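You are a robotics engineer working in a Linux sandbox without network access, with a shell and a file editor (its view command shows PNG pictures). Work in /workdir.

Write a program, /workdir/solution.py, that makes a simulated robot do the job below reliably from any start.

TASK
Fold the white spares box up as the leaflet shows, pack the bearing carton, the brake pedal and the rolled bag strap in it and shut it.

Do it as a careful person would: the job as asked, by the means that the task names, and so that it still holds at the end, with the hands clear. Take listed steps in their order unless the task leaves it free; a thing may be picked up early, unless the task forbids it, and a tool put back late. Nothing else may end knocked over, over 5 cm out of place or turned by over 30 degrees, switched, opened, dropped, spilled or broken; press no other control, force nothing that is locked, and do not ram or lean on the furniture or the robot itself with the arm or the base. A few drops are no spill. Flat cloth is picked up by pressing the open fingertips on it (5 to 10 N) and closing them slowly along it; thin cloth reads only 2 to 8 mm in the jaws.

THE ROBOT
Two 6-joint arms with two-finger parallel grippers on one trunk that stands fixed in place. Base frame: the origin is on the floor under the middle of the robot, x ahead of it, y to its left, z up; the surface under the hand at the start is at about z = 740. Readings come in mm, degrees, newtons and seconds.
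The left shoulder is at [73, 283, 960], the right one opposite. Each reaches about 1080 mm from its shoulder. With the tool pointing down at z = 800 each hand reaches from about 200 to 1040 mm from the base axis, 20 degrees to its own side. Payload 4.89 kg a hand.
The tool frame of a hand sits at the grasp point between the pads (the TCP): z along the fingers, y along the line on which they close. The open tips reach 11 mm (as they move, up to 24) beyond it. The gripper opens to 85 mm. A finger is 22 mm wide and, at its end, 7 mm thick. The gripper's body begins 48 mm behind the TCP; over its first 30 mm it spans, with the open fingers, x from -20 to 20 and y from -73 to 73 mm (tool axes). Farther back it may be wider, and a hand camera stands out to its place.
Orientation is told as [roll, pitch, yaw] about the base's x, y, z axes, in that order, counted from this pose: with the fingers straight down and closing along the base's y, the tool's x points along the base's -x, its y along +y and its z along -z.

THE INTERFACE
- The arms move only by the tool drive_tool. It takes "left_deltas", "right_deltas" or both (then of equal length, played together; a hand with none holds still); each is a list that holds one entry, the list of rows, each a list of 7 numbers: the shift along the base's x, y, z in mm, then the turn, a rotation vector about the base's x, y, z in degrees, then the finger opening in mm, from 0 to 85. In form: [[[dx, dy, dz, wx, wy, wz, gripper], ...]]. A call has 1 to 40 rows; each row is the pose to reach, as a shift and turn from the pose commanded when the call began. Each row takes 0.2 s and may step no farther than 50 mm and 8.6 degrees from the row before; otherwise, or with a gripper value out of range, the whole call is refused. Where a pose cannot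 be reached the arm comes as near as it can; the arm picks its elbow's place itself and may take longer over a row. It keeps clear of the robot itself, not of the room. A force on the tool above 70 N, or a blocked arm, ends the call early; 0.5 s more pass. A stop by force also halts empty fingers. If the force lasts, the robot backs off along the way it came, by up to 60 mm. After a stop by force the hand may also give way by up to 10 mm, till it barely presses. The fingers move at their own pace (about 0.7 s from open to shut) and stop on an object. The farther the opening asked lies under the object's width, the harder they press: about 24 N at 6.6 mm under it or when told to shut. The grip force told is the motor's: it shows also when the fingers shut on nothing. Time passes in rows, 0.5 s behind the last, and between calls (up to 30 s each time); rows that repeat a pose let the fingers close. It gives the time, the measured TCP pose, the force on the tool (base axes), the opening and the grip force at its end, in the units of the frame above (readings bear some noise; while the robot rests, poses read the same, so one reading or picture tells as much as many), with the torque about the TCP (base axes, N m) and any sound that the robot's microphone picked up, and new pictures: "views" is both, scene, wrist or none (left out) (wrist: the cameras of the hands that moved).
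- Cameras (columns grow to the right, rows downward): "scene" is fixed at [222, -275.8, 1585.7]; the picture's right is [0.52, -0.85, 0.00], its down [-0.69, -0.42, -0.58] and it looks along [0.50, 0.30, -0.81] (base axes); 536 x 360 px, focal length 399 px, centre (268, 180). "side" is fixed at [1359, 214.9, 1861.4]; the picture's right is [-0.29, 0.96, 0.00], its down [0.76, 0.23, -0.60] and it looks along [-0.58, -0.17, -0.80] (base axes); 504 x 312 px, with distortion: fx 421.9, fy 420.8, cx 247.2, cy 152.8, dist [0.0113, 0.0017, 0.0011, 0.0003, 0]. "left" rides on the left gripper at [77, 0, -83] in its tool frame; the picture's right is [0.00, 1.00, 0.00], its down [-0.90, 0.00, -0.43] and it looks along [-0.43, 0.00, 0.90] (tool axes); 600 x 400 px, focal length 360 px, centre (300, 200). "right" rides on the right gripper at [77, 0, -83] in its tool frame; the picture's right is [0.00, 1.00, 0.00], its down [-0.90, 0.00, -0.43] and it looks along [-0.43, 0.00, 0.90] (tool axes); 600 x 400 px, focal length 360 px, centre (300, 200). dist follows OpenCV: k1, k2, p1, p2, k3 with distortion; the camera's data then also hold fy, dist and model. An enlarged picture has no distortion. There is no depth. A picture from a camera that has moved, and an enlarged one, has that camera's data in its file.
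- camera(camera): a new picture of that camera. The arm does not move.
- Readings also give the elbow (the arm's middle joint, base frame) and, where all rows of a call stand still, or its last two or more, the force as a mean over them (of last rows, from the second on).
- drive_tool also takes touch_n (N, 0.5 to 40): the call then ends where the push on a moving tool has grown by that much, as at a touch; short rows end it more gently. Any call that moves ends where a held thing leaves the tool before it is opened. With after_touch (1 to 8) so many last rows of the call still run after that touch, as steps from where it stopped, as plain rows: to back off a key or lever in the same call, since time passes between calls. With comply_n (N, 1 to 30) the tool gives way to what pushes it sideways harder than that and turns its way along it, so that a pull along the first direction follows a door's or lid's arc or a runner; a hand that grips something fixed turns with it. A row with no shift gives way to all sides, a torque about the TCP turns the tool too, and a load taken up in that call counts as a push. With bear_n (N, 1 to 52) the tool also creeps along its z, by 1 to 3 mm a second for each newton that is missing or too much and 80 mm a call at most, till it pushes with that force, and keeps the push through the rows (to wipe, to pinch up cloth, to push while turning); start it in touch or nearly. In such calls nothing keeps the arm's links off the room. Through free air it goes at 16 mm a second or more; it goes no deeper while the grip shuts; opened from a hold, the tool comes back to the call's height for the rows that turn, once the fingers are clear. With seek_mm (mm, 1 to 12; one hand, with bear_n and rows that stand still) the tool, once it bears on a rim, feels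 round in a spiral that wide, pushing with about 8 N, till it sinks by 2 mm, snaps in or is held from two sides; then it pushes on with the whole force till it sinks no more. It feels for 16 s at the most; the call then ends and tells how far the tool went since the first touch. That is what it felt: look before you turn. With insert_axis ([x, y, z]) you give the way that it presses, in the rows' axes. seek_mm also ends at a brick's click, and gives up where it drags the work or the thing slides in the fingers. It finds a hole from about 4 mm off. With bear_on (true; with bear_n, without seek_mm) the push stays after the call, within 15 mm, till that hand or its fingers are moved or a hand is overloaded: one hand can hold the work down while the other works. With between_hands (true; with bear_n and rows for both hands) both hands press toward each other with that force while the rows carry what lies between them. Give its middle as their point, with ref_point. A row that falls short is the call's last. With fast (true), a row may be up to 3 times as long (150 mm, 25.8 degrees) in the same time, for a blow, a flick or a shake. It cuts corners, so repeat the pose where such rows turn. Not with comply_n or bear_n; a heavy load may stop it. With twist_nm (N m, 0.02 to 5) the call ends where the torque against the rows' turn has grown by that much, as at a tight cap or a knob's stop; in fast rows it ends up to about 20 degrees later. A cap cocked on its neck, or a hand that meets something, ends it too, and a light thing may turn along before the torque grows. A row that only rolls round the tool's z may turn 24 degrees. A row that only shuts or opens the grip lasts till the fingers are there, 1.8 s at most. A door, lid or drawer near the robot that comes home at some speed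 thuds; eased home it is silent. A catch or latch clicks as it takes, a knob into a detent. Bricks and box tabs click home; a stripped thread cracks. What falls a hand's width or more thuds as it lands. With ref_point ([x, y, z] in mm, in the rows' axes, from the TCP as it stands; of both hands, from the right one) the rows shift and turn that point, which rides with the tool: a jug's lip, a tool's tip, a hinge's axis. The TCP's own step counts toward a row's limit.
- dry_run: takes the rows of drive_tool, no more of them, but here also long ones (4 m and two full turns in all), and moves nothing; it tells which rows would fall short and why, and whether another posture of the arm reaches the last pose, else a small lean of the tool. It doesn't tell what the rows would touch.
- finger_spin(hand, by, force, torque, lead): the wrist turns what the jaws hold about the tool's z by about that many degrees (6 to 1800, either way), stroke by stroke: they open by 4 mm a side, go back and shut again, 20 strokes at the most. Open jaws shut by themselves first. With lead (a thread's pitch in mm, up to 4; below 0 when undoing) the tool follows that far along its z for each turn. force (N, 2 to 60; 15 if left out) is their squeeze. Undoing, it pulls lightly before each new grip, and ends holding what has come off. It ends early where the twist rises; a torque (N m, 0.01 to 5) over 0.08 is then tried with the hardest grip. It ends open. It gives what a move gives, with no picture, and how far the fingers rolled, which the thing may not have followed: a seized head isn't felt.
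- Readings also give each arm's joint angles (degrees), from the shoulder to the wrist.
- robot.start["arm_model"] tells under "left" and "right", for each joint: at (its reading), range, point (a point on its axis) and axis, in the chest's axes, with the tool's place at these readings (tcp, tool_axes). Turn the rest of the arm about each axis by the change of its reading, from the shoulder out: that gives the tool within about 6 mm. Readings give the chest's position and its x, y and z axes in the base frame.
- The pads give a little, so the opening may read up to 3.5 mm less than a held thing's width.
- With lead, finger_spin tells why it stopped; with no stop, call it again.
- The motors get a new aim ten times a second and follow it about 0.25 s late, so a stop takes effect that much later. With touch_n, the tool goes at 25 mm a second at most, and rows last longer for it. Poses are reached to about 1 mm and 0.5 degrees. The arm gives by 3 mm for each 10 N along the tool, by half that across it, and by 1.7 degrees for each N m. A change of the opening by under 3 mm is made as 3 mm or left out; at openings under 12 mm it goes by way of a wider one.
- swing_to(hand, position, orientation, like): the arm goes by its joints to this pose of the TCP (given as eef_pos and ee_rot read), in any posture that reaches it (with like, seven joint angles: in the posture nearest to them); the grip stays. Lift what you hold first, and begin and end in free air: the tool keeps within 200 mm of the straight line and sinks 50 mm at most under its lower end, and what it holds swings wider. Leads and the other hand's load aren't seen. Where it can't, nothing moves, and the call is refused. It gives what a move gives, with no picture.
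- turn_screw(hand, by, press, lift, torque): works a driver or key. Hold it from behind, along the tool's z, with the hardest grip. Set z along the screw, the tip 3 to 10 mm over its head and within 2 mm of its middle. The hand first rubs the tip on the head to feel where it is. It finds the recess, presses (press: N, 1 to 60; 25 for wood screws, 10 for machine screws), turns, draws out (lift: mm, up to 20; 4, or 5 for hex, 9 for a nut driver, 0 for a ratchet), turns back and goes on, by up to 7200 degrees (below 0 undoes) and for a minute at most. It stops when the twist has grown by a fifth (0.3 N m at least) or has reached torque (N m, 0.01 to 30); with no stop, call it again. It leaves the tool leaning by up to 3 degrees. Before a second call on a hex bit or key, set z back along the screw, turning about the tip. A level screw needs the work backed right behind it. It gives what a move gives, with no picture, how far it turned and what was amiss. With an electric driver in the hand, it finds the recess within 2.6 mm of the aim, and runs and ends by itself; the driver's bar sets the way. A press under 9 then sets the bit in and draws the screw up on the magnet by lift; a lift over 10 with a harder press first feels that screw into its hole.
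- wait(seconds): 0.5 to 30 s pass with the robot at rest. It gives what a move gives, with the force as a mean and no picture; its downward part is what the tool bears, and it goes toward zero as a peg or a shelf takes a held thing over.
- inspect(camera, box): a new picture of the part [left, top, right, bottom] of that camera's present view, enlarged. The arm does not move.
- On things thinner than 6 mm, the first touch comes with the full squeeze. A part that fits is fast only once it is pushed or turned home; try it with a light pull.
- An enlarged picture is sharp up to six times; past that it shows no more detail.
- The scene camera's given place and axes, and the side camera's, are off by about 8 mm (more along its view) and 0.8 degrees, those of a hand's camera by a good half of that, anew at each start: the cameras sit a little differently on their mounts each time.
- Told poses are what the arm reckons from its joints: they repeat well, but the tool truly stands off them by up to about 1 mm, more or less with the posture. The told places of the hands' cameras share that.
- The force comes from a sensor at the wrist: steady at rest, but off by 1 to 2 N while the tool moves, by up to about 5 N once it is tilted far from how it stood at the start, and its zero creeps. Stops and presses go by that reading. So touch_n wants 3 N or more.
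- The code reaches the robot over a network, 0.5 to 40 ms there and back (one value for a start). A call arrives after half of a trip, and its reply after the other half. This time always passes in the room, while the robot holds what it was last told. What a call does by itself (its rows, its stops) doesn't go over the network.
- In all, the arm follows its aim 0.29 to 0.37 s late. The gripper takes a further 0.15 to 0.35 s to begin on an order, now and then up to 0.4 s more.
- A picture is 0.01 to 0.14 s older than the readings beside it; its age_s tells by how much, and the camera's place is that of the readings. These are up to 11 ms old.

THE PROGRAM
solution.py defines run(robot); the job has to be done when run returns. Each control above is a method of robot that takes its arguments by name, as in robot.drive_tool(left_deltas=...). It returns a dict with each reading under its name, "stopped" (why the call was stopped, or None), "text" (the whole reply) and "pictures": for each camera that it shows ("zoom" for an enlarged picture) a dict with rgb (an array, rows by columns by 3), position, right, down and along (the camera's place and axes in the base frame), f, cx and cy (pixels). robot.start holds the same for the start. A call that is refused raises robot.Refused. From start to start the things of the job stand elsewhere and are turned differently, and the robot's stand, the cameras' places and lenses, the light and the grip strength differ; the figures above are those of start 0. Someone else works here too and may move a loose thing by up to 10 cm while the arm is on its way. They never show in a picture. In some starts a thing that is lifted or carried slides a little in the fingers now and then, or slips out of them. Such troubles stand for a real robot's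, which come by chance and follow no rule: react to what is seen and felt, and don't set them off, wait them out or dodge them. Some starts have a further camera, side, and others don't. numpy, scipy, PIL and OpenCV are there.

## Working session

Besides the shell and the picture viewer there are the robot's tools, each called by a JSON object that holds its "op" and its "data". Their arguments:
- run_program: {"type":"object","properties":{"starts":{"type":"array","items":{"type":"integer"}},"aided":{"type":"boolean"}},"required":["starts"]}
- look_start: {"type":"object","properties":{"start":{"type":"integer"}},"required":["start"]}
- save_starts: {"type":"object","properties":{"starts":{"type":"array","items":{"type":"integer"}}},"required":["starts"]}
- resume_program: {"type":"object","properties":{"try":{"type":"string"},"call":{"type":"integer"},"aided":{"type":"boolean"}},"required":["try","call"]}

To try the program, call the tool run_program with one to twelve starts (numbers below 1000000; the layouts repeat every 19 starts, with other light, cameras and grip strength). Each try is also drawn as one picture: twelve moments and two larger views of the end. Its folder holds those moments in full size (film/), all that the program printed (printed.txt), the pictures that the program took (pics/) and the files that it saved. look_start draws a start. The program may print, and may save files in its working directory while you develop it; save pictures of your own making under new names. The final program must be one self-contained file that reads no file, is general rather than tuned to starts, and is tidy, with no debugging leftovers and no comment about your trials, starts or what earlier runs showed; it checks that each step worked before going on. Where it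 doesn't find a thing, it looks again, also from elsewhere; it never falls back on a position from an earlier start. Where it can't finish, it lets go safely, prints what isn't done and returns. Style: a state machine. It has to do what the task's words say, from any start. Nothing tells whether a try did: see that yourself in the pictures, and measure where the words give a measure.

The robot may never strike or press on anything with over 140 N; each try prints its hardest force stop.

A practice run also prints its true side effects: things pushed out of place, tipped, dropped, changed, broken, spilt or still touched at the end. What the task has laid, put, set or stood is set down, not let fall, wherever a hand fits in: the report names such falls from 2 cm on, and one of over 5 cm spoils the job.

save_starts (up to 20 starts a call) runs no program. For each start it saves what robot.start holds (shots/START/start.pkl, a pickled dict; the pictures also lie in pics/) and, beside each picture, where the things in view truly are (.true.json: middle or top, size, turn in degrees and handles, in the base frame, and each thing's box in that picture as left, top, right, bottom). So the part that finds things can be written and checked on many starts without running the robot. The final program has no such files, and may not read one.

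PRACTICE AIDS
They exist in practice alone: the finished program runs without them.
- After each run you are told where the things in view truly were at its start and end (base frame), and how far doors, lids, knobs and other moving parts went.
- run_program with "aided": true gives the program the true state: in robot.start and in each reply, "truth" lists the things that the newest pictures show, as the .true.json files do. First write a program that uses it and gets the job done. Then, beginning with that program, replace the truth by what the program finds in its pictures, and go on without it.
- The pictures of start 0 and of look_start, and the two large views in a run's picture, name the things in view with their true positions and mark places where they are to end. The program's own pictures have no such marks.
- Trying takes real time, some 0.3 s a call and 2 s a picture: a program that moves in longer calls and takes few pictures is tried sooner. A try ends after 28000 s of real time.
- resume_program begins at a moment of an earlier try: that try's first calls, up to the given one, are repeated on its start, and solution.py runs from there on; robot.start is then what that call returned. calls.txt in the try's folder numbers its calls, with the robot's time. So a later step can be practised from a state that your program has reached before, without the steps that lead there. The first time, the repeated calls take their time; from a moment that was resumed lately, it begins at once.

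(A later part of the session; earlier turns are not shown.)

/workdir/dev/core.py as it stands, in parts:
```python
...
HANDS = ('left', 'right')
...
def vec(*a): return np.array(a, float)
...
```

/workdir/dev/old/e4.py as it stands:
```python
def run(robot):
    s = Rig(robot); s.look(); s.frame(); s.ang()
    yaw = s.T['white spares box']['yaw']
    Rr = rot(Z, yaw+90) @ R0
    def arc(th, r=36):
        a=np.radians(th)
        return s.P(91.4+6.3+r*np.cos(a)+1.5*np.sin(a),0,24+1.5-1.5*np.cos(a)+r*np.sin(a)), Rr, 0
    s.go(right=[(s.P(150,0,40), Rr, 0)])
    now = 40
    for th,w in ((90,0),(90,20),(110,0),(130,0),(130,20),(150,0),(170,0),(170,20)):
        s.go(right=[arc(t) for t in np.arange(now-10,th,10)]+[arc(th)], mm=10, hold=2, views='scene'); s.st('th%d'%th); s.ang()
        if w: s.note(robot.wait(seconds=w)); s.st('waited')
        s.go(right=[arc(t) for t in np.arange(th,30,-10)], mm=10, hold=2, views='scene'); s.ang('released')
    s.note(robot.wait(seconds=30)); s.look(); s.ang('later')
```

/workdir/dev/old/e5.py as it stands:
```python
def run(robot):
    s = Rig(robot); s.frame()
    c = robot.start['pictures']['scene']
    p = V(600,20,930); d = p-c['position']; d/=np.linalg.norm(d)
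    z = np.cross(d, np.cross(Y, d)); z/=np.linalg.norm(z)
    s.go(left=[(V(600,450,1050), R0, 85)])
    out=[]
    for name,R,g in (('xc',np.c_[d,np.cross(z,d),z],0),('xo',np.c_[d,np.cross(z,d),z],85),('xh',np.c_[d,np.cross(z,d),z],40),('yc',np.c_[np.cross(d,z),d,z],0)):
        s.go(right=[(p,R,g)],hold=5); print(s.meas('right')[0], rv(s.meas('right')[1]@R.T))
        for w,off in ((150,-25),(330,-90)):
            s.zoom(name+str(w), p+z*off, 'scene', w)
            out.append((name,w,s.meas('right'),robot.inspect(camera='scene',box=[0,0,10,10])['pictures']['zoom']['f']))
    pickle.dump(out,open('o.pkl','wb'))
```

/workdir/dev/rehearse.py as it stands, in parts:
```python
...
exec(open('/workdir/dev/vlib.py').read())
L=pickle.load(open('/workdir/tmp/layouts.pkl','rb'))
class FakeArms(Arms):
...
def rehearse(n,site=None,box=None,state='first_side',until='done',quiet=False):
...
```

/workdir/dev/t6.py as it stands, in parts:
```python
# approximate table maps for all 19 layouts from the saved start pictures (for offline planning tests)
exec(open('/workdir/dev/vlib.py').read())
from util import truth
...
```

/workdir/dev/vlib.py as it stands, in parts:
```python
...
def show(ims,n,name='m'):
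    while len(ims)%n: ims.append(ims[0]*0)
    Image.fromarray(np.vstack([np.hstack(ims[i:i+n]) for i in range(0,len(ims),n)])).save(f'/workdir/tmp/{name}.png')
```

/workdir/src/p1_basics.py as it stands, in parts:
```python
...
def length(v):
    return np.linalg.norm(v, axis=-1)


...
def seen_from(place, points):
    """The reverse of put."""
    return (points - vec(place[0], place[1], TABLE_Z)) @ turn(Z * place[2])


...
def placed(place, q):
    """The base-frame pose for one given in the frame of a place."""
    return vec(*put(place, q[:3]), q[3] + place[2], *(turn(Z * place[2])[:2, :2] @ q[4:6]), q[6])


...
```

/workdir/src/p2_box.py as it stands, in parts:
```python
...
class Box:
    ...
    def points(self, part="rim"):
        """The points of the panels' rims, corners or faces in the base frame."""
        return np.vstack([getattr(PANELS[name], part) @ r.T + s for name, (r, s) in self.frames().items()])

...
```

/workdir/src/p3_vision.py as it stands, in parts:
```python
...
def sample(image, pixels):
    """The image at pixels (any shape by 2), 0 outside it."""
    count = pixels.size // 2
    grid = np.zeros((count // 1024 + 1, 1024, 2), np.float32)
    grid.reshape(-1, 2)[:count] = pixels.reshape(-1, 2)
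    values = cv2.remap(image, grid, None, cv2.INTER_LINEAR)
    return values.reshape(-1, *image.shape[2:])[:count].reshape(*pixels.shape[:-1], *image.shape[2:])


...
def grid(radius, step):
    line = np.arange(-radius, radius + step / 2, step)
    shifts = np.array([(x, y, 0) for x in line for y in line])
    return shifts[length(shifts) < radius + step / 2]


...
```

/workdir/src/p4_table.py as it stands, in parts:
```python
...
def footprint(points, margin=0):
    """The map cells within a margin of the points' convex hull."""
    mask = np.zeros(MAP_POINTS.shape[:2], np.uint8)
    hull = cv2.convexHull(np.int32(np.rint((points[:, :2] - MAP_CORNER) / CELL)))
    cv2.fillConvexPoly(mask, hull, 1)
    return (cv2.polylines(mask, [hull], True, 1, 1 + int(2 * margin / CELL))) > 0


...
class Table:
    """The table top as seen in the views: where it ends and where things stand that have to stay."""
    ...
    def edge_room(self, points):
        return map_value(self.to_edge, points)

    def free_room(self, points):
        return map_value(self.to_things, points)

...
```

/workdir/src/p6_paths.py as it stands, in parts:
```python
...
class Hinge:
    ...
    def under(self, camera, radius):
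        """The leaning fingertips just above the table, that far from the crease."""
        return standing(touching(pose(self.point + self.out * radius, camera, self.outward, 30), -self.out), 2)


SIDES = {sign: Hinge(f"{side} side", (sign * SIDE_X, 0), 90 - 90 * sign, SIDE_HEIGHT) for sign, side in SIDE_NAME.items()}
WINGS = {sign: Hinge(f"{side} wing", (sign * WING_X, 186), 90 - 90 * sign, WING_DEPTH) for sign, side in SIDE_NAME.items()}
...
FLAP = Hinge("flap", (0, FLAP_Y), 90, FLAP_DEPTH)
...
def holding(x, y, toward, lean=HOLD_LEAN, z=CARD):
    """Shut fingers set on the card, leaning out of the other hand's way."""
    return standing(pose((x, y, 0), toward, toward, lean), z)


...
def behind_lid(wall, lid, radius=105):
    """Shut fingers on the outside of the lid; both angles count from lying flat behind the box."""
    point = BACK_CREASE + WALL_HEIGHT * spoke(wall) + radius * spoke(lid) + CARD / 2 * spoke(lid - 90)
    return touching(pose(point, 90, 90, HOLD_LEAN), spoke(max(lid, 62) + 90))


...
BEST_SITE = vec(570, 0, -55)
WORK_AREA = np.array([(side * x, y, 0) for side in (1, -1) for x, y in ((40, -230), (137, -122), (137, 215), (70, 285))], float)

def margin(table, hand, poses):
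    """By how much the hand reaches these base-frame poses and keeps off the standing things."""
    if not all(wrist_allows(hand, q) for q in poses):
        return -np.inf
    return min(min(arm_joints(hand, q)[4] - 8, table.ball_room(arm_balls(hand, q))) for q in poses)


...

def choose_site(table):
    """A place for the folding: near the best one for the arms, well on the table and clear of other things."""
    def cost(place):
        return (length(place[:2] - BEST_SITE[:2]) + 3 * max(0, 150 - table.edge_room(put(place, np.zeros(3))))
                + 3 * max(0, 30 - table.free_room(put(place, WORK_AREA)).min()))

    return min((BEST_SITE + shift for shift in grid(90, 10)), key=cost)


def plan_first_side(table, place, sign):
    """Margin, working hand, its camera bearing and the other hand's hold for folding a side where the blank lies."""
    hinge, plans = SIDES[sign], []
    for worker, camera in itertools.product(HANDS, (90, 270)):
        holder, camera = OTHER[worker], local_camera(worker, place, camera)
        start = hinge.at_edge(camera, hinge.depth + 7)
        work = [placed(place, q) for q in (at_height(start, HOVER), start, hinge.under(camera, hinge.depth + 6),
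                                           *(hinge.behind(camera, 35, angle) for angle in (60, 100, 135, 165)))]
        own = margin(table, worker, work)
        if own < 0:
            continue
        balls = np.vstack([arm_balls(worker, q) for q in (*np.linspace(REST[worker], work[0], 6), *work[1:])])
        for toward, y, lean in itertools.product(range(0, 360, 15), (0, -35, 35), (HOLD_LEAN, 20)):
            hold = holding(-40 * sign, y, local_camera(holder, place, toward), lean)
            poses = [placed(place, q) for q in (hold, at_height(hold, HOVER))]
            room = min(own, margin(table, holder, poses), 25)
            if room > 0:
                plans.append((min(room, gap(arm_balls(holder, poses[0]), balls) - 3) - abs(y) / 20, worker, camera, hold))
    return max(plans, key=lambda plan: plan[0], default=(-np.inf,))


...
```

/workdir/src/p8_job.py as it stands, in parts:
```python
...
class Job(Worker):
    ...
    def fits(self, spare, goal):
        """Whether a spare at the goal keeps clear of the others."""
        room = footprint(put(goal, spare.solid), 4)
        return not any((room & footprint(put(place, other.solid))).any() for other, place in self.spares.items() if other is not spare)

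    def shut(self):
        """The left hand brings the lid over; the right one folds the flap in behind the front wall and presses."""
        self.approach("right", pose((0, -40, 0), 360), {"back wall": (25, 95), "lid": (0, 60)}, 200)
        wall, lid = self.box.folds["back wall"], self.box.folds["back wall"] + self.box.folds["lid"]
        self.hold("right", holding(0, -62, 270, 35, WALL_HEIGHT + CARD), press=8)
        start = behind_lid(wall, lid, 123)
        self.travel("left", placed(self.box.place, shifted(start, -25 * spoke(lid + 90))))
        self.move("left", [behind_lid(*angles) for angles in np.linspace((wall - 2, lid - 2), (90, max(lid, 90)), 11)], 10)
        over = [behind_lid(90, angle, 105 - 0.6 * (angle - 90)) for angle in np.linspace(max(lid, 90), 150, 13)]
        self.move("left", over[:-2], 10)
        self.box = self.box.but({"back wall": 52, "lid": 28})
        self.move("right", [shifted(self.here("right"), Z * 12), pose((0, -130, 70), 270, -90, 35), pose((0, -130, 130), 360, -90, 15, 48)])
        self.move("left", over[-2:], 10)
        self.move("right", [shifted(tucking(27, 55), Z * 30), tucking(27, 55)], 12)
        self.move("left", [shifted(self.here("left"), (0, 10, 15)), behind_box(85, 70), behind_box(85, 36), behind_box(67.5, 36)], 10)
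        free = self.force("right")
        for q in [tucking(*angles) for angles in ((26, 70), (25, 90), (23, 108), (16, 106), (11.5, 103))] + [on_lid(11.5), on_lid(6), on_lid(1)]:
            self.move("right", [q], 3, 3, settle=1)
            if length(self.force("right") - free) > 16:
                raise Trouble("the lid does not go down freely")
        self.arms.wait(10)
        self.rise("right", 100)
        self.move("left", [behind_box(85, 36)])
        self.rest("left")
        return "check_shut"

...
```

```bash
cd /workdir && cat dev/e4.py dev/e5.py dev/e6.py dev/e7.py; ls runs; ls runs/026*
```

```text
def run(robot):
    s = Ops(robot); s.frame()
    s.pick('right', s.T['brake pedal'], 201)
    s.place('right', s.local(aim((765, -310, 743), 225)), 40)
    s.pick('right', s.T['bearing carton'], 197)
    s.place('right', s.local(aim((700, -265, 743), 225)), 40)
    s.over('right', aim((160, 0, 100), 270))
    s.hold('left', aim((-40, 0, 0), 270, -110, 20))
    s.stage1('right', vec(91.4, 0, 0), 0, 45.3, 270)
    s.stage2('right', vec(91.4, 0, 0), 0, 45.3, 270, 165, r=35, wait=30)
    s.park('left'); s.ang(); s.frame()
    s.steer('right', 1, 270, (570, 0), -55); s.look(); s.frame()
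    s.hold('right', aim((25, 0, 0), 360, 0, 28))
    s.stage1('left', vec(-91.4, 0, 0), 180, 45.3, 270)
    s.stage2('left', vec(-91.4, 0, 0), 180, 45.3, 270, 165, r=35, wait=30); s.ang(); s.wait(10); s.ang()
    s.ear('left', -1, 1, 180); s.ear('left', -1, -1, 180)
    s.over('right', aim((160, 0, 100), 360)); s.look(); s.ang(); s.frame()
    s.hold('left', aim((-25, 0, 0), 180, 180, 28))
    s.ear('right', 1, 1, 360); s.ear('right', 1, -1, 360); s.ang()
    s.front()
    s.park('right'); s.park('left'); s.ang()
    s.zoom('c', (0, -30, 20), 'side', 280)
def run(robot):
    s = Ops(robot); s.look(); s.frame(); s.O = s.O - turn(Z*s.yaw) @ vec(.6, .8, 0)
    s.cmd['right'] = s.world(aim((0, -63.3, 12), 360, grip=0))
    s.cmd['left'] = s.world(shifted(s.local(s.meas('left')), -Z*14))
    s.st('0'); print(s.last['right_grip_force'])
    for z in (18, 22, 26, 30):
        s.mv('right', [aim((0, -63.3, z), 360, grip=0)], mm=2, hold=2); s.st('z%d' % z); s.ang()
    for z in (24, 18, 12, 8):
        s.mv('right', [aim((0, -63.3, z), 360, grip=0)], mm=2, hold=2); s.st('z%d' % z); s.ang()
    s.mv('right', [aim((0, -58, 12), 360, grip=36)], hold=3); s.st('open'); s.ang()
    s.park('right'); s.park('left'); s.ang()
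    s.zoom('c', (0, -30, 20), 'side', 280)
def run(robot):
    s = Ops(robot); s.look(); s.frame()
    s.over('right', aim((0, -62, 54), 360), 110)
    for z in (44, 40, 36):
        r = s.mv('right', [aim((0, -62, z), 360)], mm=2, hold=1); s.st('seat'); s.ang()
    s.up('right'); s.ang()
    s.hold('right', aim((30, 186, 0), 360, 0, 28))
    s.over('left', s.back(s.tray(0, 36), 60))
    s.mv('left', [s.tray(0, 36)], mm=15); s.mv('left', [s.tray(0, 0)], hold=2)
    s.mv('left', [s.tray(t, 0) for t in range(5, 94, 4)]); s.st('tilt'); s.ang()
    s.wait(15)
    s.mv('left', [s.tray(t, 0) for t in range(88, 51, -4)]); s.st('back')
    s.mv('left', [s.tray(52, 36)], hold=2); s.mv('left', [s.back(s.tray(52, 36), 70)]); s.ang()
    s.mv('left', [aim((-150, 186, 110), 270)])
    s.stage1('left', vec(-86.8, 186, 0), 180, 37.2, 270)
    s.stage2('left', vec(-86.8, 186, 0), 180, 37.2, 270, 168, r=29, wait=25); s.ang()
    s.mv('left', [aim((-60, 300, 80), 180)])
    s.stage1('left', vec(0, 234.5, 0), 90, 37, 180)
    s.stage2('left', vec(0, 234.5, 0), 90, 37, 180, 104, r=27); s.ang()
    s.over('right', aim((160, 186, 80), 270), 80)
    s.hold('left', aim((-30, 186, 0), 180, 180, 28), via=80)
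    s.stage1('right', vec(86.8, 186, 0), 0, 37.2, 270)
    s.stage2('right', vec(86.8, 186, 0), 0, 37.2, 270, 168, r=29, wait=25); s.ang()
    s.park('right')
    s.up('left'); s.mv('left', [s.back(s.tray(52, 36), 70)]); s.ang()
    s.mv('left', [s.tray(52, 36)], mm=15); s.mv('left', [s.tray(52, 0)], hold=2)
    s.mv('left', [s.tray(t, 0) for t in range(48, -1, -4)]); s.st('down'); s.ang()
    s.mv('left', [s.tray(0, 36)], hold=2); s.mv('left', [s.back(s.tray(0, 36), 80)]); s.park('left'); s.ang()
    s.zoom('c', (0, 50, 40), 'side', 380)
def run(robot):
    s = Ops(robot)
    for h in HANDS: s.cmd[h] = s.meas(h); s.cmd[h][6] = round(s.cmd[h][6])
    s.look(); s.frame()
    s.pick('right', s.T['brake pedal'], 225); s.place('right', aim((0, 2, 6), 270), 90)
    s.pick('right', s.T['bearing carton'], 226); s.place('right', aim((49, 2, 6), 360), 90)
    s.over('right', aim((0, -130, 90), 270, -90, 35))
    s.pick('left', s.T['rolled bag strap'], 125); s.place('left', aim((-46, 2, 6), 180), 170); s.ang()
    s.hold('right', aim((0, -62, 0), 270, -90, 35), press=8, z=48, via=90)
    e = lambda t: vec(0, cos(t), sin(t)); H = vec(0, 66.6, 1.5); K = H + 45*Z
    def behind(p, t, lean=28): return touching(aim(p, 90, 90, lean), p, e(max(t, 62) + 90))
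    s.up('left', 190); s.over('left', behind(H + 168*e(42) + vec(0, 8, -25), 62), 190)
    s.mv('left', [behind(H + 150*e(t) + 1.5*e(t-90), t) for t in range(40, 91, 5)], mm=10); s.st('bw'); s.ang()
    s.mv('left', [behind(K + (105 - (t-90)*.6)*e(t) + 1.5*e(t-90), t) for t in range(95, 141, 5)], mm=10); s.st('140'); s.ang()
    s.mv('right', [shifted(s.here('right'), Z*12), aim((0, -130, 70), 270, -90, 35), aim((0, -130, 130), 360, -90, 15, 48)])
    s.mv('left', [behind(K + (105 - (t-90)*.6)*e(t) + 1.5*e(t-90), t) for t in (145, 150)], mm=10); s.st('150'); s.ang()
    def vee(eps, phi, rA=22, rB=28):
        t = 180 - eps; C = K + 122.9*e(t)
        A = C + rA*e(t + phi) + 1.5*e(t + phi - 90); B = C - rB*e(t) + 1.5*e(t - 90); d = B - A
        return by_pad(aim((0, 0, 0), 360, -90, max(12, np.degrees(np.arctan2(d[2], d[1]))), np.linalg.norm(d)), A, Y)
    s.mv('right', [shifted(vee(27, 55), Z*30), vee(27, 55)], mm=12); s.st('vee'); s.ang()
    stop = lambda y, z: touching(aim((0, 0, 0), 90, 90, 20), vec(0, y, z), -Y)
    s.mv('left', [shifted(s.here('left'), vec(0, 10, 15)), stop(85, 70), stop(85, 36), stop(67.5, 36)], mm=10); s.st('stop'); s.ang()
    for a in ((26, 70), (25, 90), (23, 108), (16, 106), (11.5, 103)):
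        s.mv('right', [vee(*a)], mm=3, deg=3, hold=1); s.st(str(a)); s.ang()
    def press(eps): return by_pad(aim((0, 0, 0), 360, -90, 25, 54), K + 95*e(180 - eps) + 1.5*Z, -Y)
    s.mv('right', [press(11.5)], mm=3, hold=2); s.st('open'); s.ang()
    s.mv('right', [press(-1)], mm=3, hold=2); s.st('down'); s.ang()
    s.wait(10)
    s.up('right', 100); s.ang()
    s.mv('left', [stop(85, 36)]); s.ang()
    s.park('left'); s.park('right'); s.wait(20); s.ang()
    s.zoom('c', (0, 0, 40), 'side', 300); s.zoom('d', (0, 0, 40), 'scene', 300)
002_start8
003_start8
004_start1
005_start1
006_start1
007_start1
008_start1
009_start1
010_start1
011_start1
012_start1
013_start1
014_start1
015_start1
016_start1
017_start1
018_start1
019_start1
020_start1
021_start1
022_start1
023_start1
024_start1
025_start1
026_start1
027_start0
027_start11
027_start13
027_start15
027_start17
027_start2
027_start4
027_start9
c.png
calls.txt
d.png
film
film.png
pics
printed.txt
solution.py
state.pkl
```

```bash
cd /workdir && python3 - <<'E'
p='src/p3_vision.py'; s=open(p).read()
s=s.replace("return values.reshape(-1, *image.shape[2:])[:count].reshape(*pixels.shape[:-1], *image.shape[2:])","return values.reshape((-1,) + image.shape[2:])[:count].reshape(pixels.shape[:-1] + image.shape[2:])")
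open(p,'w').write(s)
E
time OMP_NUM_THREADS=1 python3 dev/rehearse.py 1 0 2>&1 | tail -20
```

```text
                                                            ~~~~~~~~^^^
  File "/workdir/dev/rehearse.py", line 45, in rehearse
    try: state=getattr(j,state)()
               ~~~~~~~~~~~~~~~~^^
  File "/workdir/src/p8_job.py", line 218, in back_wall
    self.hold("right", holding(30, 186, 0))
    ~~~~~~~~~^^^^^^^^^^^^^^^^^^^^^^^^^^^^^^
  File "/workdir/dev/rehearse.py", line 30, in hold
    s.approach(hand,q,height=max(HOVER-25,q[2]+60)); s.move(hand,[q]); s.arms.t+=6
    ~~~~~~~~~~^^^^^^^^^^^^^^^^^^^^^^^^^^^^^^^^^^^^^
  File "/workdir/src/p7_worker.py", line 95, in approach
    self.travel(hand, placed(self.box.place, at_height(q, height)))
    ~~~~~~~~~~~^^^^^^^^^^^^^^^^^^^^^^^^^^^^^^^^^^^^^^^^^^^^^^^^^^^^
  File "/workdir/src/p7_worker.py", line 46, in travel
    self.arms.go({hand: way + [goal]}, 44, 8)
    ~~~~~~~~~~~~^^^^^^^^^^^^^^^^^^^^^^^^^^^^^
  File "/workdir/dev/rehearse.py", line 14, in go
    assert CAMERA_RANGE[h][0]-1<=q[3]<=CAMERA_RANGE[h][1]+1,(h,q)
           ^^^^^^^^^^^^^^^^^^^^^^^^^^^^^^^^^^^^^^^^^^^^^^^^
AssertionError: ('right', array([681.83,  34.23, 873.48,  38.91,  11.87, -16.95,   0.  ]))
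real	0m2.762s
user	0m2.698s
sys	0m0.062s
```

View /workdir/start0/pics/000_side.png

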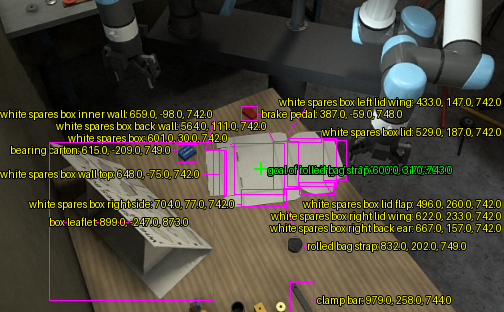

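```bash
cd /workdir && sed -i 's/holding(30, 186, 0)/holding(30, 186, 360)/g' src/p8_job.py && (OMP_NUM_THREADS=1 python3 dev/rehearse.py 0 1 2 3 4 5 6 7 8 9 > tmp/r1.txt 2>&1 & OMP_NUM_THREADS=1 python3 dev/rehearse.py 10 11 12 13 14 15 16 17 18 > tmp/r2.txt 2>&1; wait); cat tmp/r1.txt tmp/r2.txt
```

```text
0 [570.   0.] t714 cpu5 R34@pack:274 G17@wings_and_flap:238 T4@wings_and_flap:241 pL(304,-16)h20 cL(604,-244)h20 sLl15(700,-256)h20 pL(573,1)h60 cL(604,-244)h20 cL(604,-244)h20 cL(604,-244)h20 cL(604,-244)h20 cL(604,-244)h20 cL(604,-244)h20 cL(604,-244)h20 cL(604,-244)h20 pack: the bearing carton is not in the box
1 [580. -10.] t756 cpu4 R21@pack:273 G14@shut:301 T28@pack:273 pL(664,-208)h20 cR(760,-208)h27 sL(892,260)h20 pL(583,-8)h60 cR(554,33)h60 sL(611,-48)h169 
2 [620. -50.] t757 cpu4 R-18@wings_and_flap:238 G14@shut:301 T15@pack:273 pL(844,272)h20 cR(664,-304)h20 pLl15(820,-184)h20 sLl37(832,-281)h27 pR(623,-48)h60 cR(594,-6)h60 sR(651,-88)h60 
3 [570.   0.] t714 cpu5 R38@wings_and_flap:241 G-19@pack:274 T5@wings_and_flap:241 sL(616,-244)h20 pL(412,-232)h20 pL(573,1)h60 cL(496,-268)h20 cL(496,-268)h20 cL(496,-268)h20 cL(496,-268)h20 cL(496,-268)h20 cL(496,-268)h20 cL(496,-268)h20 cL(496,-268)h20 pack: the bearing carton is not in the box
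4 [570.   0.] t738 cpu5 R16@pack:274 G17@wings_and_flap:238 T25@wings_and_flap:241 pL(616,-220)h20 cL(916,164)h20 cL(748,-124)h20 sLl14(712,-208)h31 pL(573,1)h59 cL(748,-124)h20 cL(748,-124)h20 cL(748,-124)h20 cL(748,-124)h20 cL(748,-124)h20 cL(748,-124)h20 cL(748,-124)h20 cL(748,-124)h20 pack: the bearing carton is not in the box
5 [570.   0.] t749 cpu6 R29@slide:121 G17@wings_and_flap:238 T-74@wings_and_flap:241 pL(628,-208)h20 cL(904,152)h32 sL(916,248)h30 cL(496,200)h43 sL(916,248)h20 pL(573,1)h60 cL(496,200)h20 cL(496,200)h20 cL(496,200)h20 cL(496,200)h20 cL(496,200)h20 cL(496,200)h20 cL(496,200)h20 cL(496,200)h20 pack: the bearing carton is not in the box
6 [570.   0.] t716 cpu5 R15@slide:121 G17@wings_and_flap:238 T1@pack:273 pR(796,-220)h29 cR(712,-256)h20 sLl14(748,-123)h20 pR(573,1)h59 cR(712,-244)h20 cR(712,-244)h20 cR(712,-244)h20 cR(712,-244)h20 cR(712,-244)h20 cR(712,-244)h20 cR(712,-244)h20 cR(712,-244)h20 pack: the bearing carton is not in the box
7 [610. -30.] t747 cpu6 R-4@wings_and_flap:238 G17@wings_and_flap:238 T6@pack:274 pR(784,-352)h20 cL(796,260)h20 cLl15(796,-160)h43 sLl38(880,-209)h20 pR(613,-28)h60 cR(584,13)h58 sR(856,-208)h20 sR(856,-208)h20 sR(856,-208)h20 sR(856,-208)h20 sR(856,-208)h20 sR(856,-208)h20 sR(856,-208)h20 pack: the rolled bag strap is not in the box
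8 [570.   0.] t724 cpu5 R3@pack:274 G17@wings_and_flap:238 T-7@wings_and_flap:241 pL(652,-208)h30 cL(736,-160)h27 sL(904,296)h20 pL(573,1)h60 cL(712,-148)h20 cL(712,-148)h20 cL(712,-148)h20 cL(712,-148)h20 cL(712,-148)h20 cL(712,-148)h20 cL(712,-148)h20 cL(712,-148)h20 pack: the bearing carton is not in the box
9 [570.   0.] t736 cpu5 R16@pack:274 G17@wings_and_flap:238 T22@pack:273 cL(724,296)h20 sL(892,164)h20 cL(748,-124)h51 sL(892,164)h20 pR(573,1)h60 cL(748,-124)h20 cL(748,-124)h20 cL(748,-124)h20 cL(748,-124)h20 cL(748,-124)h20 cL(748,-124)h20 cL(748,-124)h20 cL(748,-124)h20 pack: the bearing carton is not in the box
10 [580. -20.] t151 cpu2 R24@slide:121 G32@first_side:81 T28@first_side:61 pR(700,-316)h29 cL(844,212)h20 cLl15(772,-147)h20 slide: there is no way to move the rolled bag strap
11 [570.   0.] t725 cpu5 R28@pack:273 G17@wings_and_flap:238 T16@pack:274 pL(712,-148)h20 cR(700,-244)h20 sL(868,284)h20 pL(573,1)h60 cR(700,-232)h20 cR(700,-232)h20 cR(700,-232)h20 cR(700,-232)h20 cR(700,-232)h20 cR(700,-232)h20 cR(700,-232)h20 cR(700,-232)h20 pack: the bearing carton is not in the box
12 [570.   0.] t730 cpu5 R38@wings_and_flap:241 G17@wings_and_flap:238 T-60@wings_and_flap:241 pL(304,-16)h20 cL(580,-244)h20 sLl15(604,-340)h20 pL(573,1)h60 cL(580,-244)h20 cL(580,-244)h20 cL(580,-244)h20 cL(580,-244)h20 cL(580,-244)h20 cL(580,-244)h20 cL(580,-244)h20 cL(580,-244)h20 pack: the bearing carton is not in the box
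13 [630. -50.] t790 cpu4 R-28@wings_and_flap:238 G14@shut:301 T24@pack:273 pRl14(964,-123)h29 cLl28(964,80)h20 pRl15(868,-207)h20 cRl38(772,-207)h28 sRl38(808,-293)h30 pR(633,-48)h60 cR(662,-89)h60 sR(604,-6)h59 
14 [580.  10.] t793 cpu4 R9@slide:121 G14@shut:301 T18@pack:273 pR(712,-256)h31 cLl28(976,43)h20 sLl14(928,128)h20 cRl27(796,-135)h20 sLl15(712,-159)h29 pR(583,11)h58 cR(554,53)h59 sL(611,-28)h59 
15 [590. -20.] t762 cpu5 R18@wings_and_flap:238 G17@wings_and_flap:238 T3@first_side:61 pLl15(928,31)h20 cR(916,-172)h20 sRl15(940,-75)h20 pLl15(784,-148)h20 cR(856,-208)h20 sRl15(772,-243)h29 pR(593,-18)h60 cR(856,-208)h20 cR(856,-208)h20 cR(856,-208)h20 cR(856,-208)h20 cR(856,-208)h20 cR(856,-208)h20 cR(856,-208)h20 cR(856,-208)h20 pack: the bearing carton is not in the box
16 [570.   0.] t753 cpu6 R3@pack:273 G17@wings_and_flap:238 T-10@wings_and_flap:241 pL(640,-256)h20 cL(676,320)h20 sL(844,224)h20 cL(688,-172)h58 sL(844,224)h20 pL(573,1)h60 cL(688,-172)h20 cL(688,-172)h20 cL(688,-172)h20 cL(688,-172)h20 cL(688,-172)h20 cL(688,-172)h20 cL(688,-172)h20 cL(688,-172)h20 pack: the bearing carton is not in the box
17 [570.   0.] t758 cpu5 R16@pack:273 G17@wings_and_flap:238 T28@slide:121 pL(676,308)h20 cL(664,-196)h20 sRl15(916,-15)h20 pL(748,-124)h56 sRl15(916,-15)h20 pL(573,1)h59 cL(664,-196)h20 cL(664,-196)h20 cL(664,-196)h20 cL(664,-196)h20 cL(664,-196)h20 cL(664,-196)h20 cL(664,-196)h20 cL(664,-196)h20 pack: the bearing carton is not in the box
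18 [590. -20.] t696 cpu4 R18@wings_and_flap:238 G17@wings_and_flap:238 T28@slide:121 pR(784,-184)h20 sLl37(1036,126)h20 pR(593,-18)h60 cR(712,-244)h20 cR(712,-244)h20 cR(712,-244)h20 cR(712,-244)h20 cR(712,-244)h20 cR(712,-244)h20 cR(712,-244)h20 cR(712,-244)h20 pack: the bearing carton is not in the box
```

```bash
cd /workdir && sed -n '61p;81p;121p;238p;241p;273p;274p;301p' src/p8_job.py; cat dev/t6.py; python3 - <<'E'
exec(open('/workdir/dev/vlib.py').read())
L=pickle.load(open('/workdir/tmp/layouts.pkl','rb'))
ims=[]
for n in range(19):
    t=Table.__new__(Table); t.__dict__=L[n][0]
    im=np.zeros((320,320,3),np.uint8); im[t.to_edge>0]=(120,90,60); im[(t.to_things<0)]=(200,0,0); 
    im[footprint(Box(L[n][1]).points('corners'))]=(220,220,220)
    s=choose_site(t)
    h=cv2.convexHull(np.int32((Box(s).points('corners')[:,:2]-MAP_CORNER)/CELL)); cv2.polylines(im,[h],True,(0,255,0),1)
    for sp,c in zip(SPARES,((255,100,0),(0,100,255),(0,0,0))): im[footprint(put(L[n][2][sp.name],sp.solid))]=c
    im=np.ascontiguousarray(im.transpose(1,0,2)[::-1,::-1][40:,20:300]); cv2.putText(im,str(n),(5,20),0,.6,(255,255,0)); ims.append(im)
show(ims,5)
E
```

```text
                self.park(spare, zone)
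        self.fold(worker, SIDES[sign], camera, 165, 35, 30, SIDE_STANDS, EARS[sign])
                self.park(spare, np.zeros(self.table.to_edge.shape, bool))
        self.fold("left", FLAP, 180, 104, 27, 0, 42)
        self.fold("right", WINGS[1], 270, 168, 29, 25, WING_STANDS)
            if not self.carry(spare, [goal for goal in goals if self.fits(spare, goal)], CARD, (0, 15)):
                self.park(spare, np.zeros(self.table.to_edge.shape, bool))
        self.move("right", [shifted(tucking(27, 55), Z * 30), tucking(27, 55)], 12)
# approximate table maps for all 19 layouts from the saved start pictures (for offline planning tests)
exec(open('/workdir/dev/vlib.py').read())
from util import truth
cal=pickle.load(open('tmp/cal.pkl','rb')); ims=[]; OUT={}
for s in range(19):
    T=truth(s); b=T['white spares box']; B=Box((*b['centre'][:2],b['yaw'])); S={sp:vec(*T[sp.name]['centre'][:2],T[sp.name]['yaw']+(90 if sp is CARTON else 180)) for sp in SPARES}
    St=pickle.load(open(f'shots/{s}/start.pkl','rb'))
    if s in cal:
        V,M,_=survey(s); V=V[:5]+V[6:9]
        for h in HANDS: M[h][:]=cal[s][0][h]
        tb=Table(V,B,S)
    else:
        balls=np.vstack([arm_balls(h,pose(vec(*St[h+'_eef_pos'])-Z*TIP,180,opening=85)) for h in HANDS])
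        V=[View(St['pictures'][c],c,np.zeros(6),balls) for c in ('left','right','scene','side')]
        for v in V: fit_box([v],B,mounts=[],reaches=(4,))
        bm=border_map
        def border_map(v):
            a,b=bm(v); return a,b|(MAP_POINTS[...,0]<650)
        ifo=in_front_of
        def in_front_of(t,m): return ifo(t&(MAP_POINTS[...,0]>650),m)
        try: tb=Table(V[:3],B,S); border_map=bm; in_front_of=ifo
        except Trouble: print(s,'no edge'); continue
    if s not in cal and 'box leaflet' in T:
        L=T['box leaflet']; foot=put((*L['centre'][:2],L['yaw']),np.array([(x,y,0) for x in(-210,210) for y in(-96,96)],float))
        k=np.unravel_index(np.argmin(np.where(tb.to_edge>0,MAP_POINTS[...,0],1e9)),tb.to_edge.shape); corner=MAP_POINTS[k]
        things=footprint(foot)|((MAP_POINTS-corner)@heading(45)>720)&(tb.to_edge>100)
        tb.to_things = 40+depth_inside(depth_inside(in_front_of(things,put(B.place,BLANK_MIDDLE)))>40)
    if s==7: tb.to_edge=np.float32(np.minimum((MAP_POINTS-vec(395,-35,0))@heading(45),(MAP_POINTS-vec(395,-35,0))@heading(-45)))
    OUT[s]=(tb.__dict__,B.place,{sp.name:p for sp,p in S.items()})
    im=np.zeros(MAP_POINTS.shape,np.uint8)
    for v in V[::-1]:
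        px=v.project(MAP_POINTS); k=v.sees(px); im[k]=(np.clip(sample(v.rgb,px)[k]/255,0,1)**.6*255)
    im[abs(tb.to_edge)<5]=(0,255,0); im[abs(tb.to_things)<5]=(255,0,0); im[tb.to_things<0]//=2
    im=im[::-1][30:290,:270].copy(); cv2.putText(im,str(s),(5,15),0,.5,(255,255,0)); ims.append(im)
pickle.dump(OUT,open('tmp/layouts.pkl','wb')); show(ims,5)
```

View /workdir/tmp/m.png

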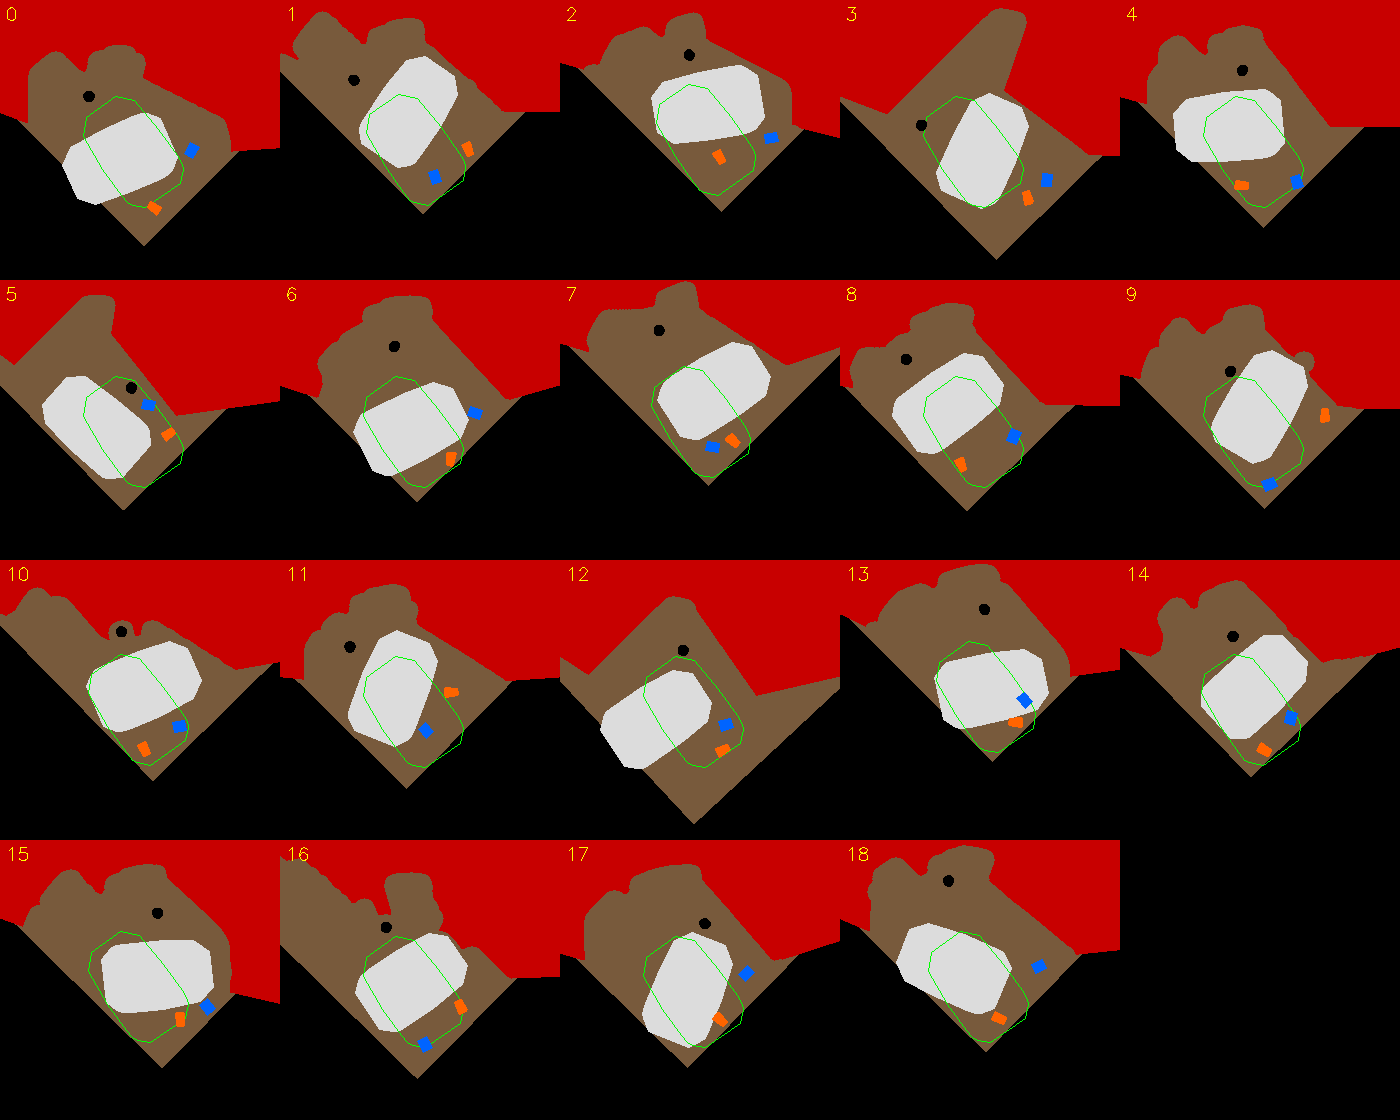

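```bash
cd /workdir && python3 - <<'E'
p='src/p6_paths.py'; s=open(p).read()
old=s[s.index('def choose_site'):s.index('def plan_first_side')]
new='''def choose_site(table):
    """A place for the folding: near the best one for the arms, well on the table and clear of other things."""
    def cost(place):
        room = table.edge_room(put(place, np.zeros(3)))
        margins = vec(*(margin(table, hand, [placed(place, q) for q in FARTHEST[hand]]) for hand in HANDS),
                      table.free_room(put(place, WORK_AREA)).min(), room - 100)
        return length(place[:2] - BEST_SITE[:2]) + 2 * max(0, 150 - room) + (np.maximum(0, 25 - margins) ** 2).sum()

    return min((BEST_SITE + shift for shift in grid(140, 10) if shift[0] >= -40), key=cost)


'''
s=s.replace(old,new)
s=s.replace('''

def margin(table''','''FARTHEST = {"left": [FLAP.under(180, 43), behind_lid(42, 42, 123)],
            "right": [WINGS[1].under(270, 43), SIDES[1].under(270, 51), holding(30, 186, 360)]}


def margin(table''',1)
open(p,'w').write(s)
p='src/p8_job.py'; s=open(p).read()
old=s[s.index('        room = footprint(put(goal, spare.solid), 4)'):s.index('    def shut(self)')]
new='''        own = seen_from(self.box.place, put(goal, spare.solid))
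        others = [seen_from(self.box.place, put(place, other.solid))
                  for other, place in self.spares.items() if other is not spare]
        return all(max(*(own.min(0) - other.max(0)), *(other.min(0) - own.max(0))) > 4 for other in others)

'''
s=s.replace(old,new)
open(p,'w').write(s)
E
cat > dev/reh.sh <<'E'
#!/bin/bash
cd /workdir; export OMP_NUM_THREADS=1
python3 dev/rehearse.py 0 1 2 3 4 5 6 7 8 9 > tmp/r1.txt 2>&1 & python3 dev/rehearse.py 10 11 12 13 14 15 16 17 18 > tmp/r2.txt 2>&1; wait; cat tmp/r1.txt tmp/r2.txt | sed 's/wings_and_flap/wf/g' | cut -c1-260
E
chmod +x dev/reh.sh; dev/reh.sh
```

```text
0 [550.   0.] t750 cpu4 R25@pack:273 G14@shut:303 T22@pack:273 pR(688,-268)h31 cL(592,-244)h20 sL(736,-124)h20 pR(553,1)h60 cL(582,-39)h59 sL(524,43)h58 
1 [580. -10.] t759 cpu3 R21@pack:273 G14@shut:303 T28@pack:273 pL(664,-208)h20 cR(760,-208)h27 sL(892,260)h20 pL(583,-8)h60 cR(612,-49)h59 sL(554,33)h169 
2 [560. -80.] t761 cpu3 R29@slide:121 G14@shut:303 T-1@first_side:61 pL(844,272)h20 cR(676,-328)h20 pLl15(748,-208)h20 sLl37(832,-269)h20 pR(563,-78)h59 cR(592,-119)h60 sR(534,-36)h58 
3 [550.  10.] t737 cpu3 R50@pack:273 G-5@pack:273 T25@wf:238 sL(592,-232)h20 pL(412,-232)h20 pL(553,11)h60 cL(582,-29)h59 sL(524,53)h60 
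4 [570.   0.] t768 cpu4 R-13@pack:273 G14@shut:303 T25@wf:241 pL(616,-220)h20 cL(916,164)h20 cL(748,-124)h20 sLl14(712,-208)h31 pL(573,1)h59 cL(602,-39)h60 sL(544,43)h57 
5 [530. 130.] t736 cpu4 R13@wf:241 G14@shut:303 T-16@wf:241 pL(592,-124)h20 sL(628,-208)h30 pL(533,131)h60 cL(562,90)h59 sL(504,173)h59 
6 [570.   0.] t750 cpu4 R15@slide:121 G14@shut:303 T1@pack:273 pR(796,-220)h29 cR(712,-256)h20 sLl14(748,-123)h20 pR(573,1)h59 cR(602,-39)h59 sL(544,43)h60 
7 [580. -30.] t773 cpu3 R16@slide:121 G14@shut:303 T55@slide:121 pR(784,-352)h20 cL(880,164)h20 cLl15(772,-159)h20 sLl28(844,-221)h20 pR(583,-28)h59 cR(612,-69)h60 sR(554,13)h57 
8 [550.  20.] t753 cpu4 R39@pack:273 G14@shut:303 T25@wf:241 pL(688,-148)h29 cL(604,-196)h20 sL(904,296)h20 pL(553,21)h59 cL(582,-19)h60 sL(524,63)h169 
9 [570.   0.] t769 cpu4 R16@pack:273 G14@shut:303 T22@pack:273 cL(724,296)h20 sL(892,164)h20 cL(748,-124)h51 sL(892,164)h20 pR(573,1)h60 cL(602,-39)h60 sL(544,43)h169 
10 [580. -20.] t151 cpu2 R24@slide:121 G32@first_side:81 T28@first_side:61 pR(700,-316)h29 cL(844,212)h20 cLl15(772,-147)h20 slide: there is no way to move the rolled bag strap
11 [570.   0.] t763 cpu3 R28@pack:273 G14@shut:303 T16@pack:273 pL(712,-148)h20 cR(700,-244)h20 sL(868,284)h20 pL(573,1)h60 cR(602,-39)h60 sL(544,43)h170 
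12 [540.  70.] t754 cpu4 R34@pack:273 G14@shut:303 T12@first_side:61 pL(460,-172)h20 cL(592,-148)h20 sL(760,-76)h20 pL(543,71)h60 cL(572,30)h60 sL(514,113)h59 
13 [580. -50.] t796 cpu3 R21@wf:238 G14@shut:303 T5@slide:121 pRl14(940,-147)h31 cLl15(928,31)h20 pRl15(844,-231)h20 cLl14(760,-184)h20 sRl38(761,-279)h31 pR(583,-48)h60 cR(612,-89)h60 sR(554,-6)h57 
14 [580.  10.] t795 cpu4 R9@slide:121 G14@shut:303 T18@pack:273 pR(712,-256)h31 cLl28(976,43)h20 sLl14(928,128)h20 cRl27(796,-135)h20 sLl15(712,-159)h29 pR(583,11)h58 cR(612,-29)h58 sL(554,53)h57 
15 [580. -20.] t792 cpu4 R-12@pack:273 G14@shut:303 T3@first_side:61 pRl15(928,20)h20 cR(916,-172)h20 sRl15(940,-75)h20 pRl15(808,-171)h20 cR(784,-268)h20 sRl15(724,-195)h29 pR(583,-18)h60 cR(612,-59)h60 sL(554,23)h60 
16 [540.  20.] t786 cpu4 R3@pack:273 G14@shut:303 T4@slide:121 pL(640,-256)h20 cL(676,320)h20 sL(844,212)h20 cL(712,-112)h56 sLl15(724,-207)h29 pL(543,21)h59 cL(572,-19)h60 sR(514,63)h57 
17 [570.   0.] t791 cpu4 R-3@pack:273 G14@shut:303 T28@slide:121 pL(676,308)h20 cL(664,-196)h20 sRl15(916,-15)h20 pL(748,-124)h56 sRl15(916,-15)h20 pL(573,1)h59 cL(602,-39)h60 sLl15(545,42)h167 
18 [580. -20.] t751 cpu3 R3@pack:274 G14@shut:303 T28@slide:121 pR(784,-184)h20 sLl37(1036,126)h20 pR(583,-18)h60 cR(612,-59)h59 sLl28(808,-173)h100 sR(554,23)h60 
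```

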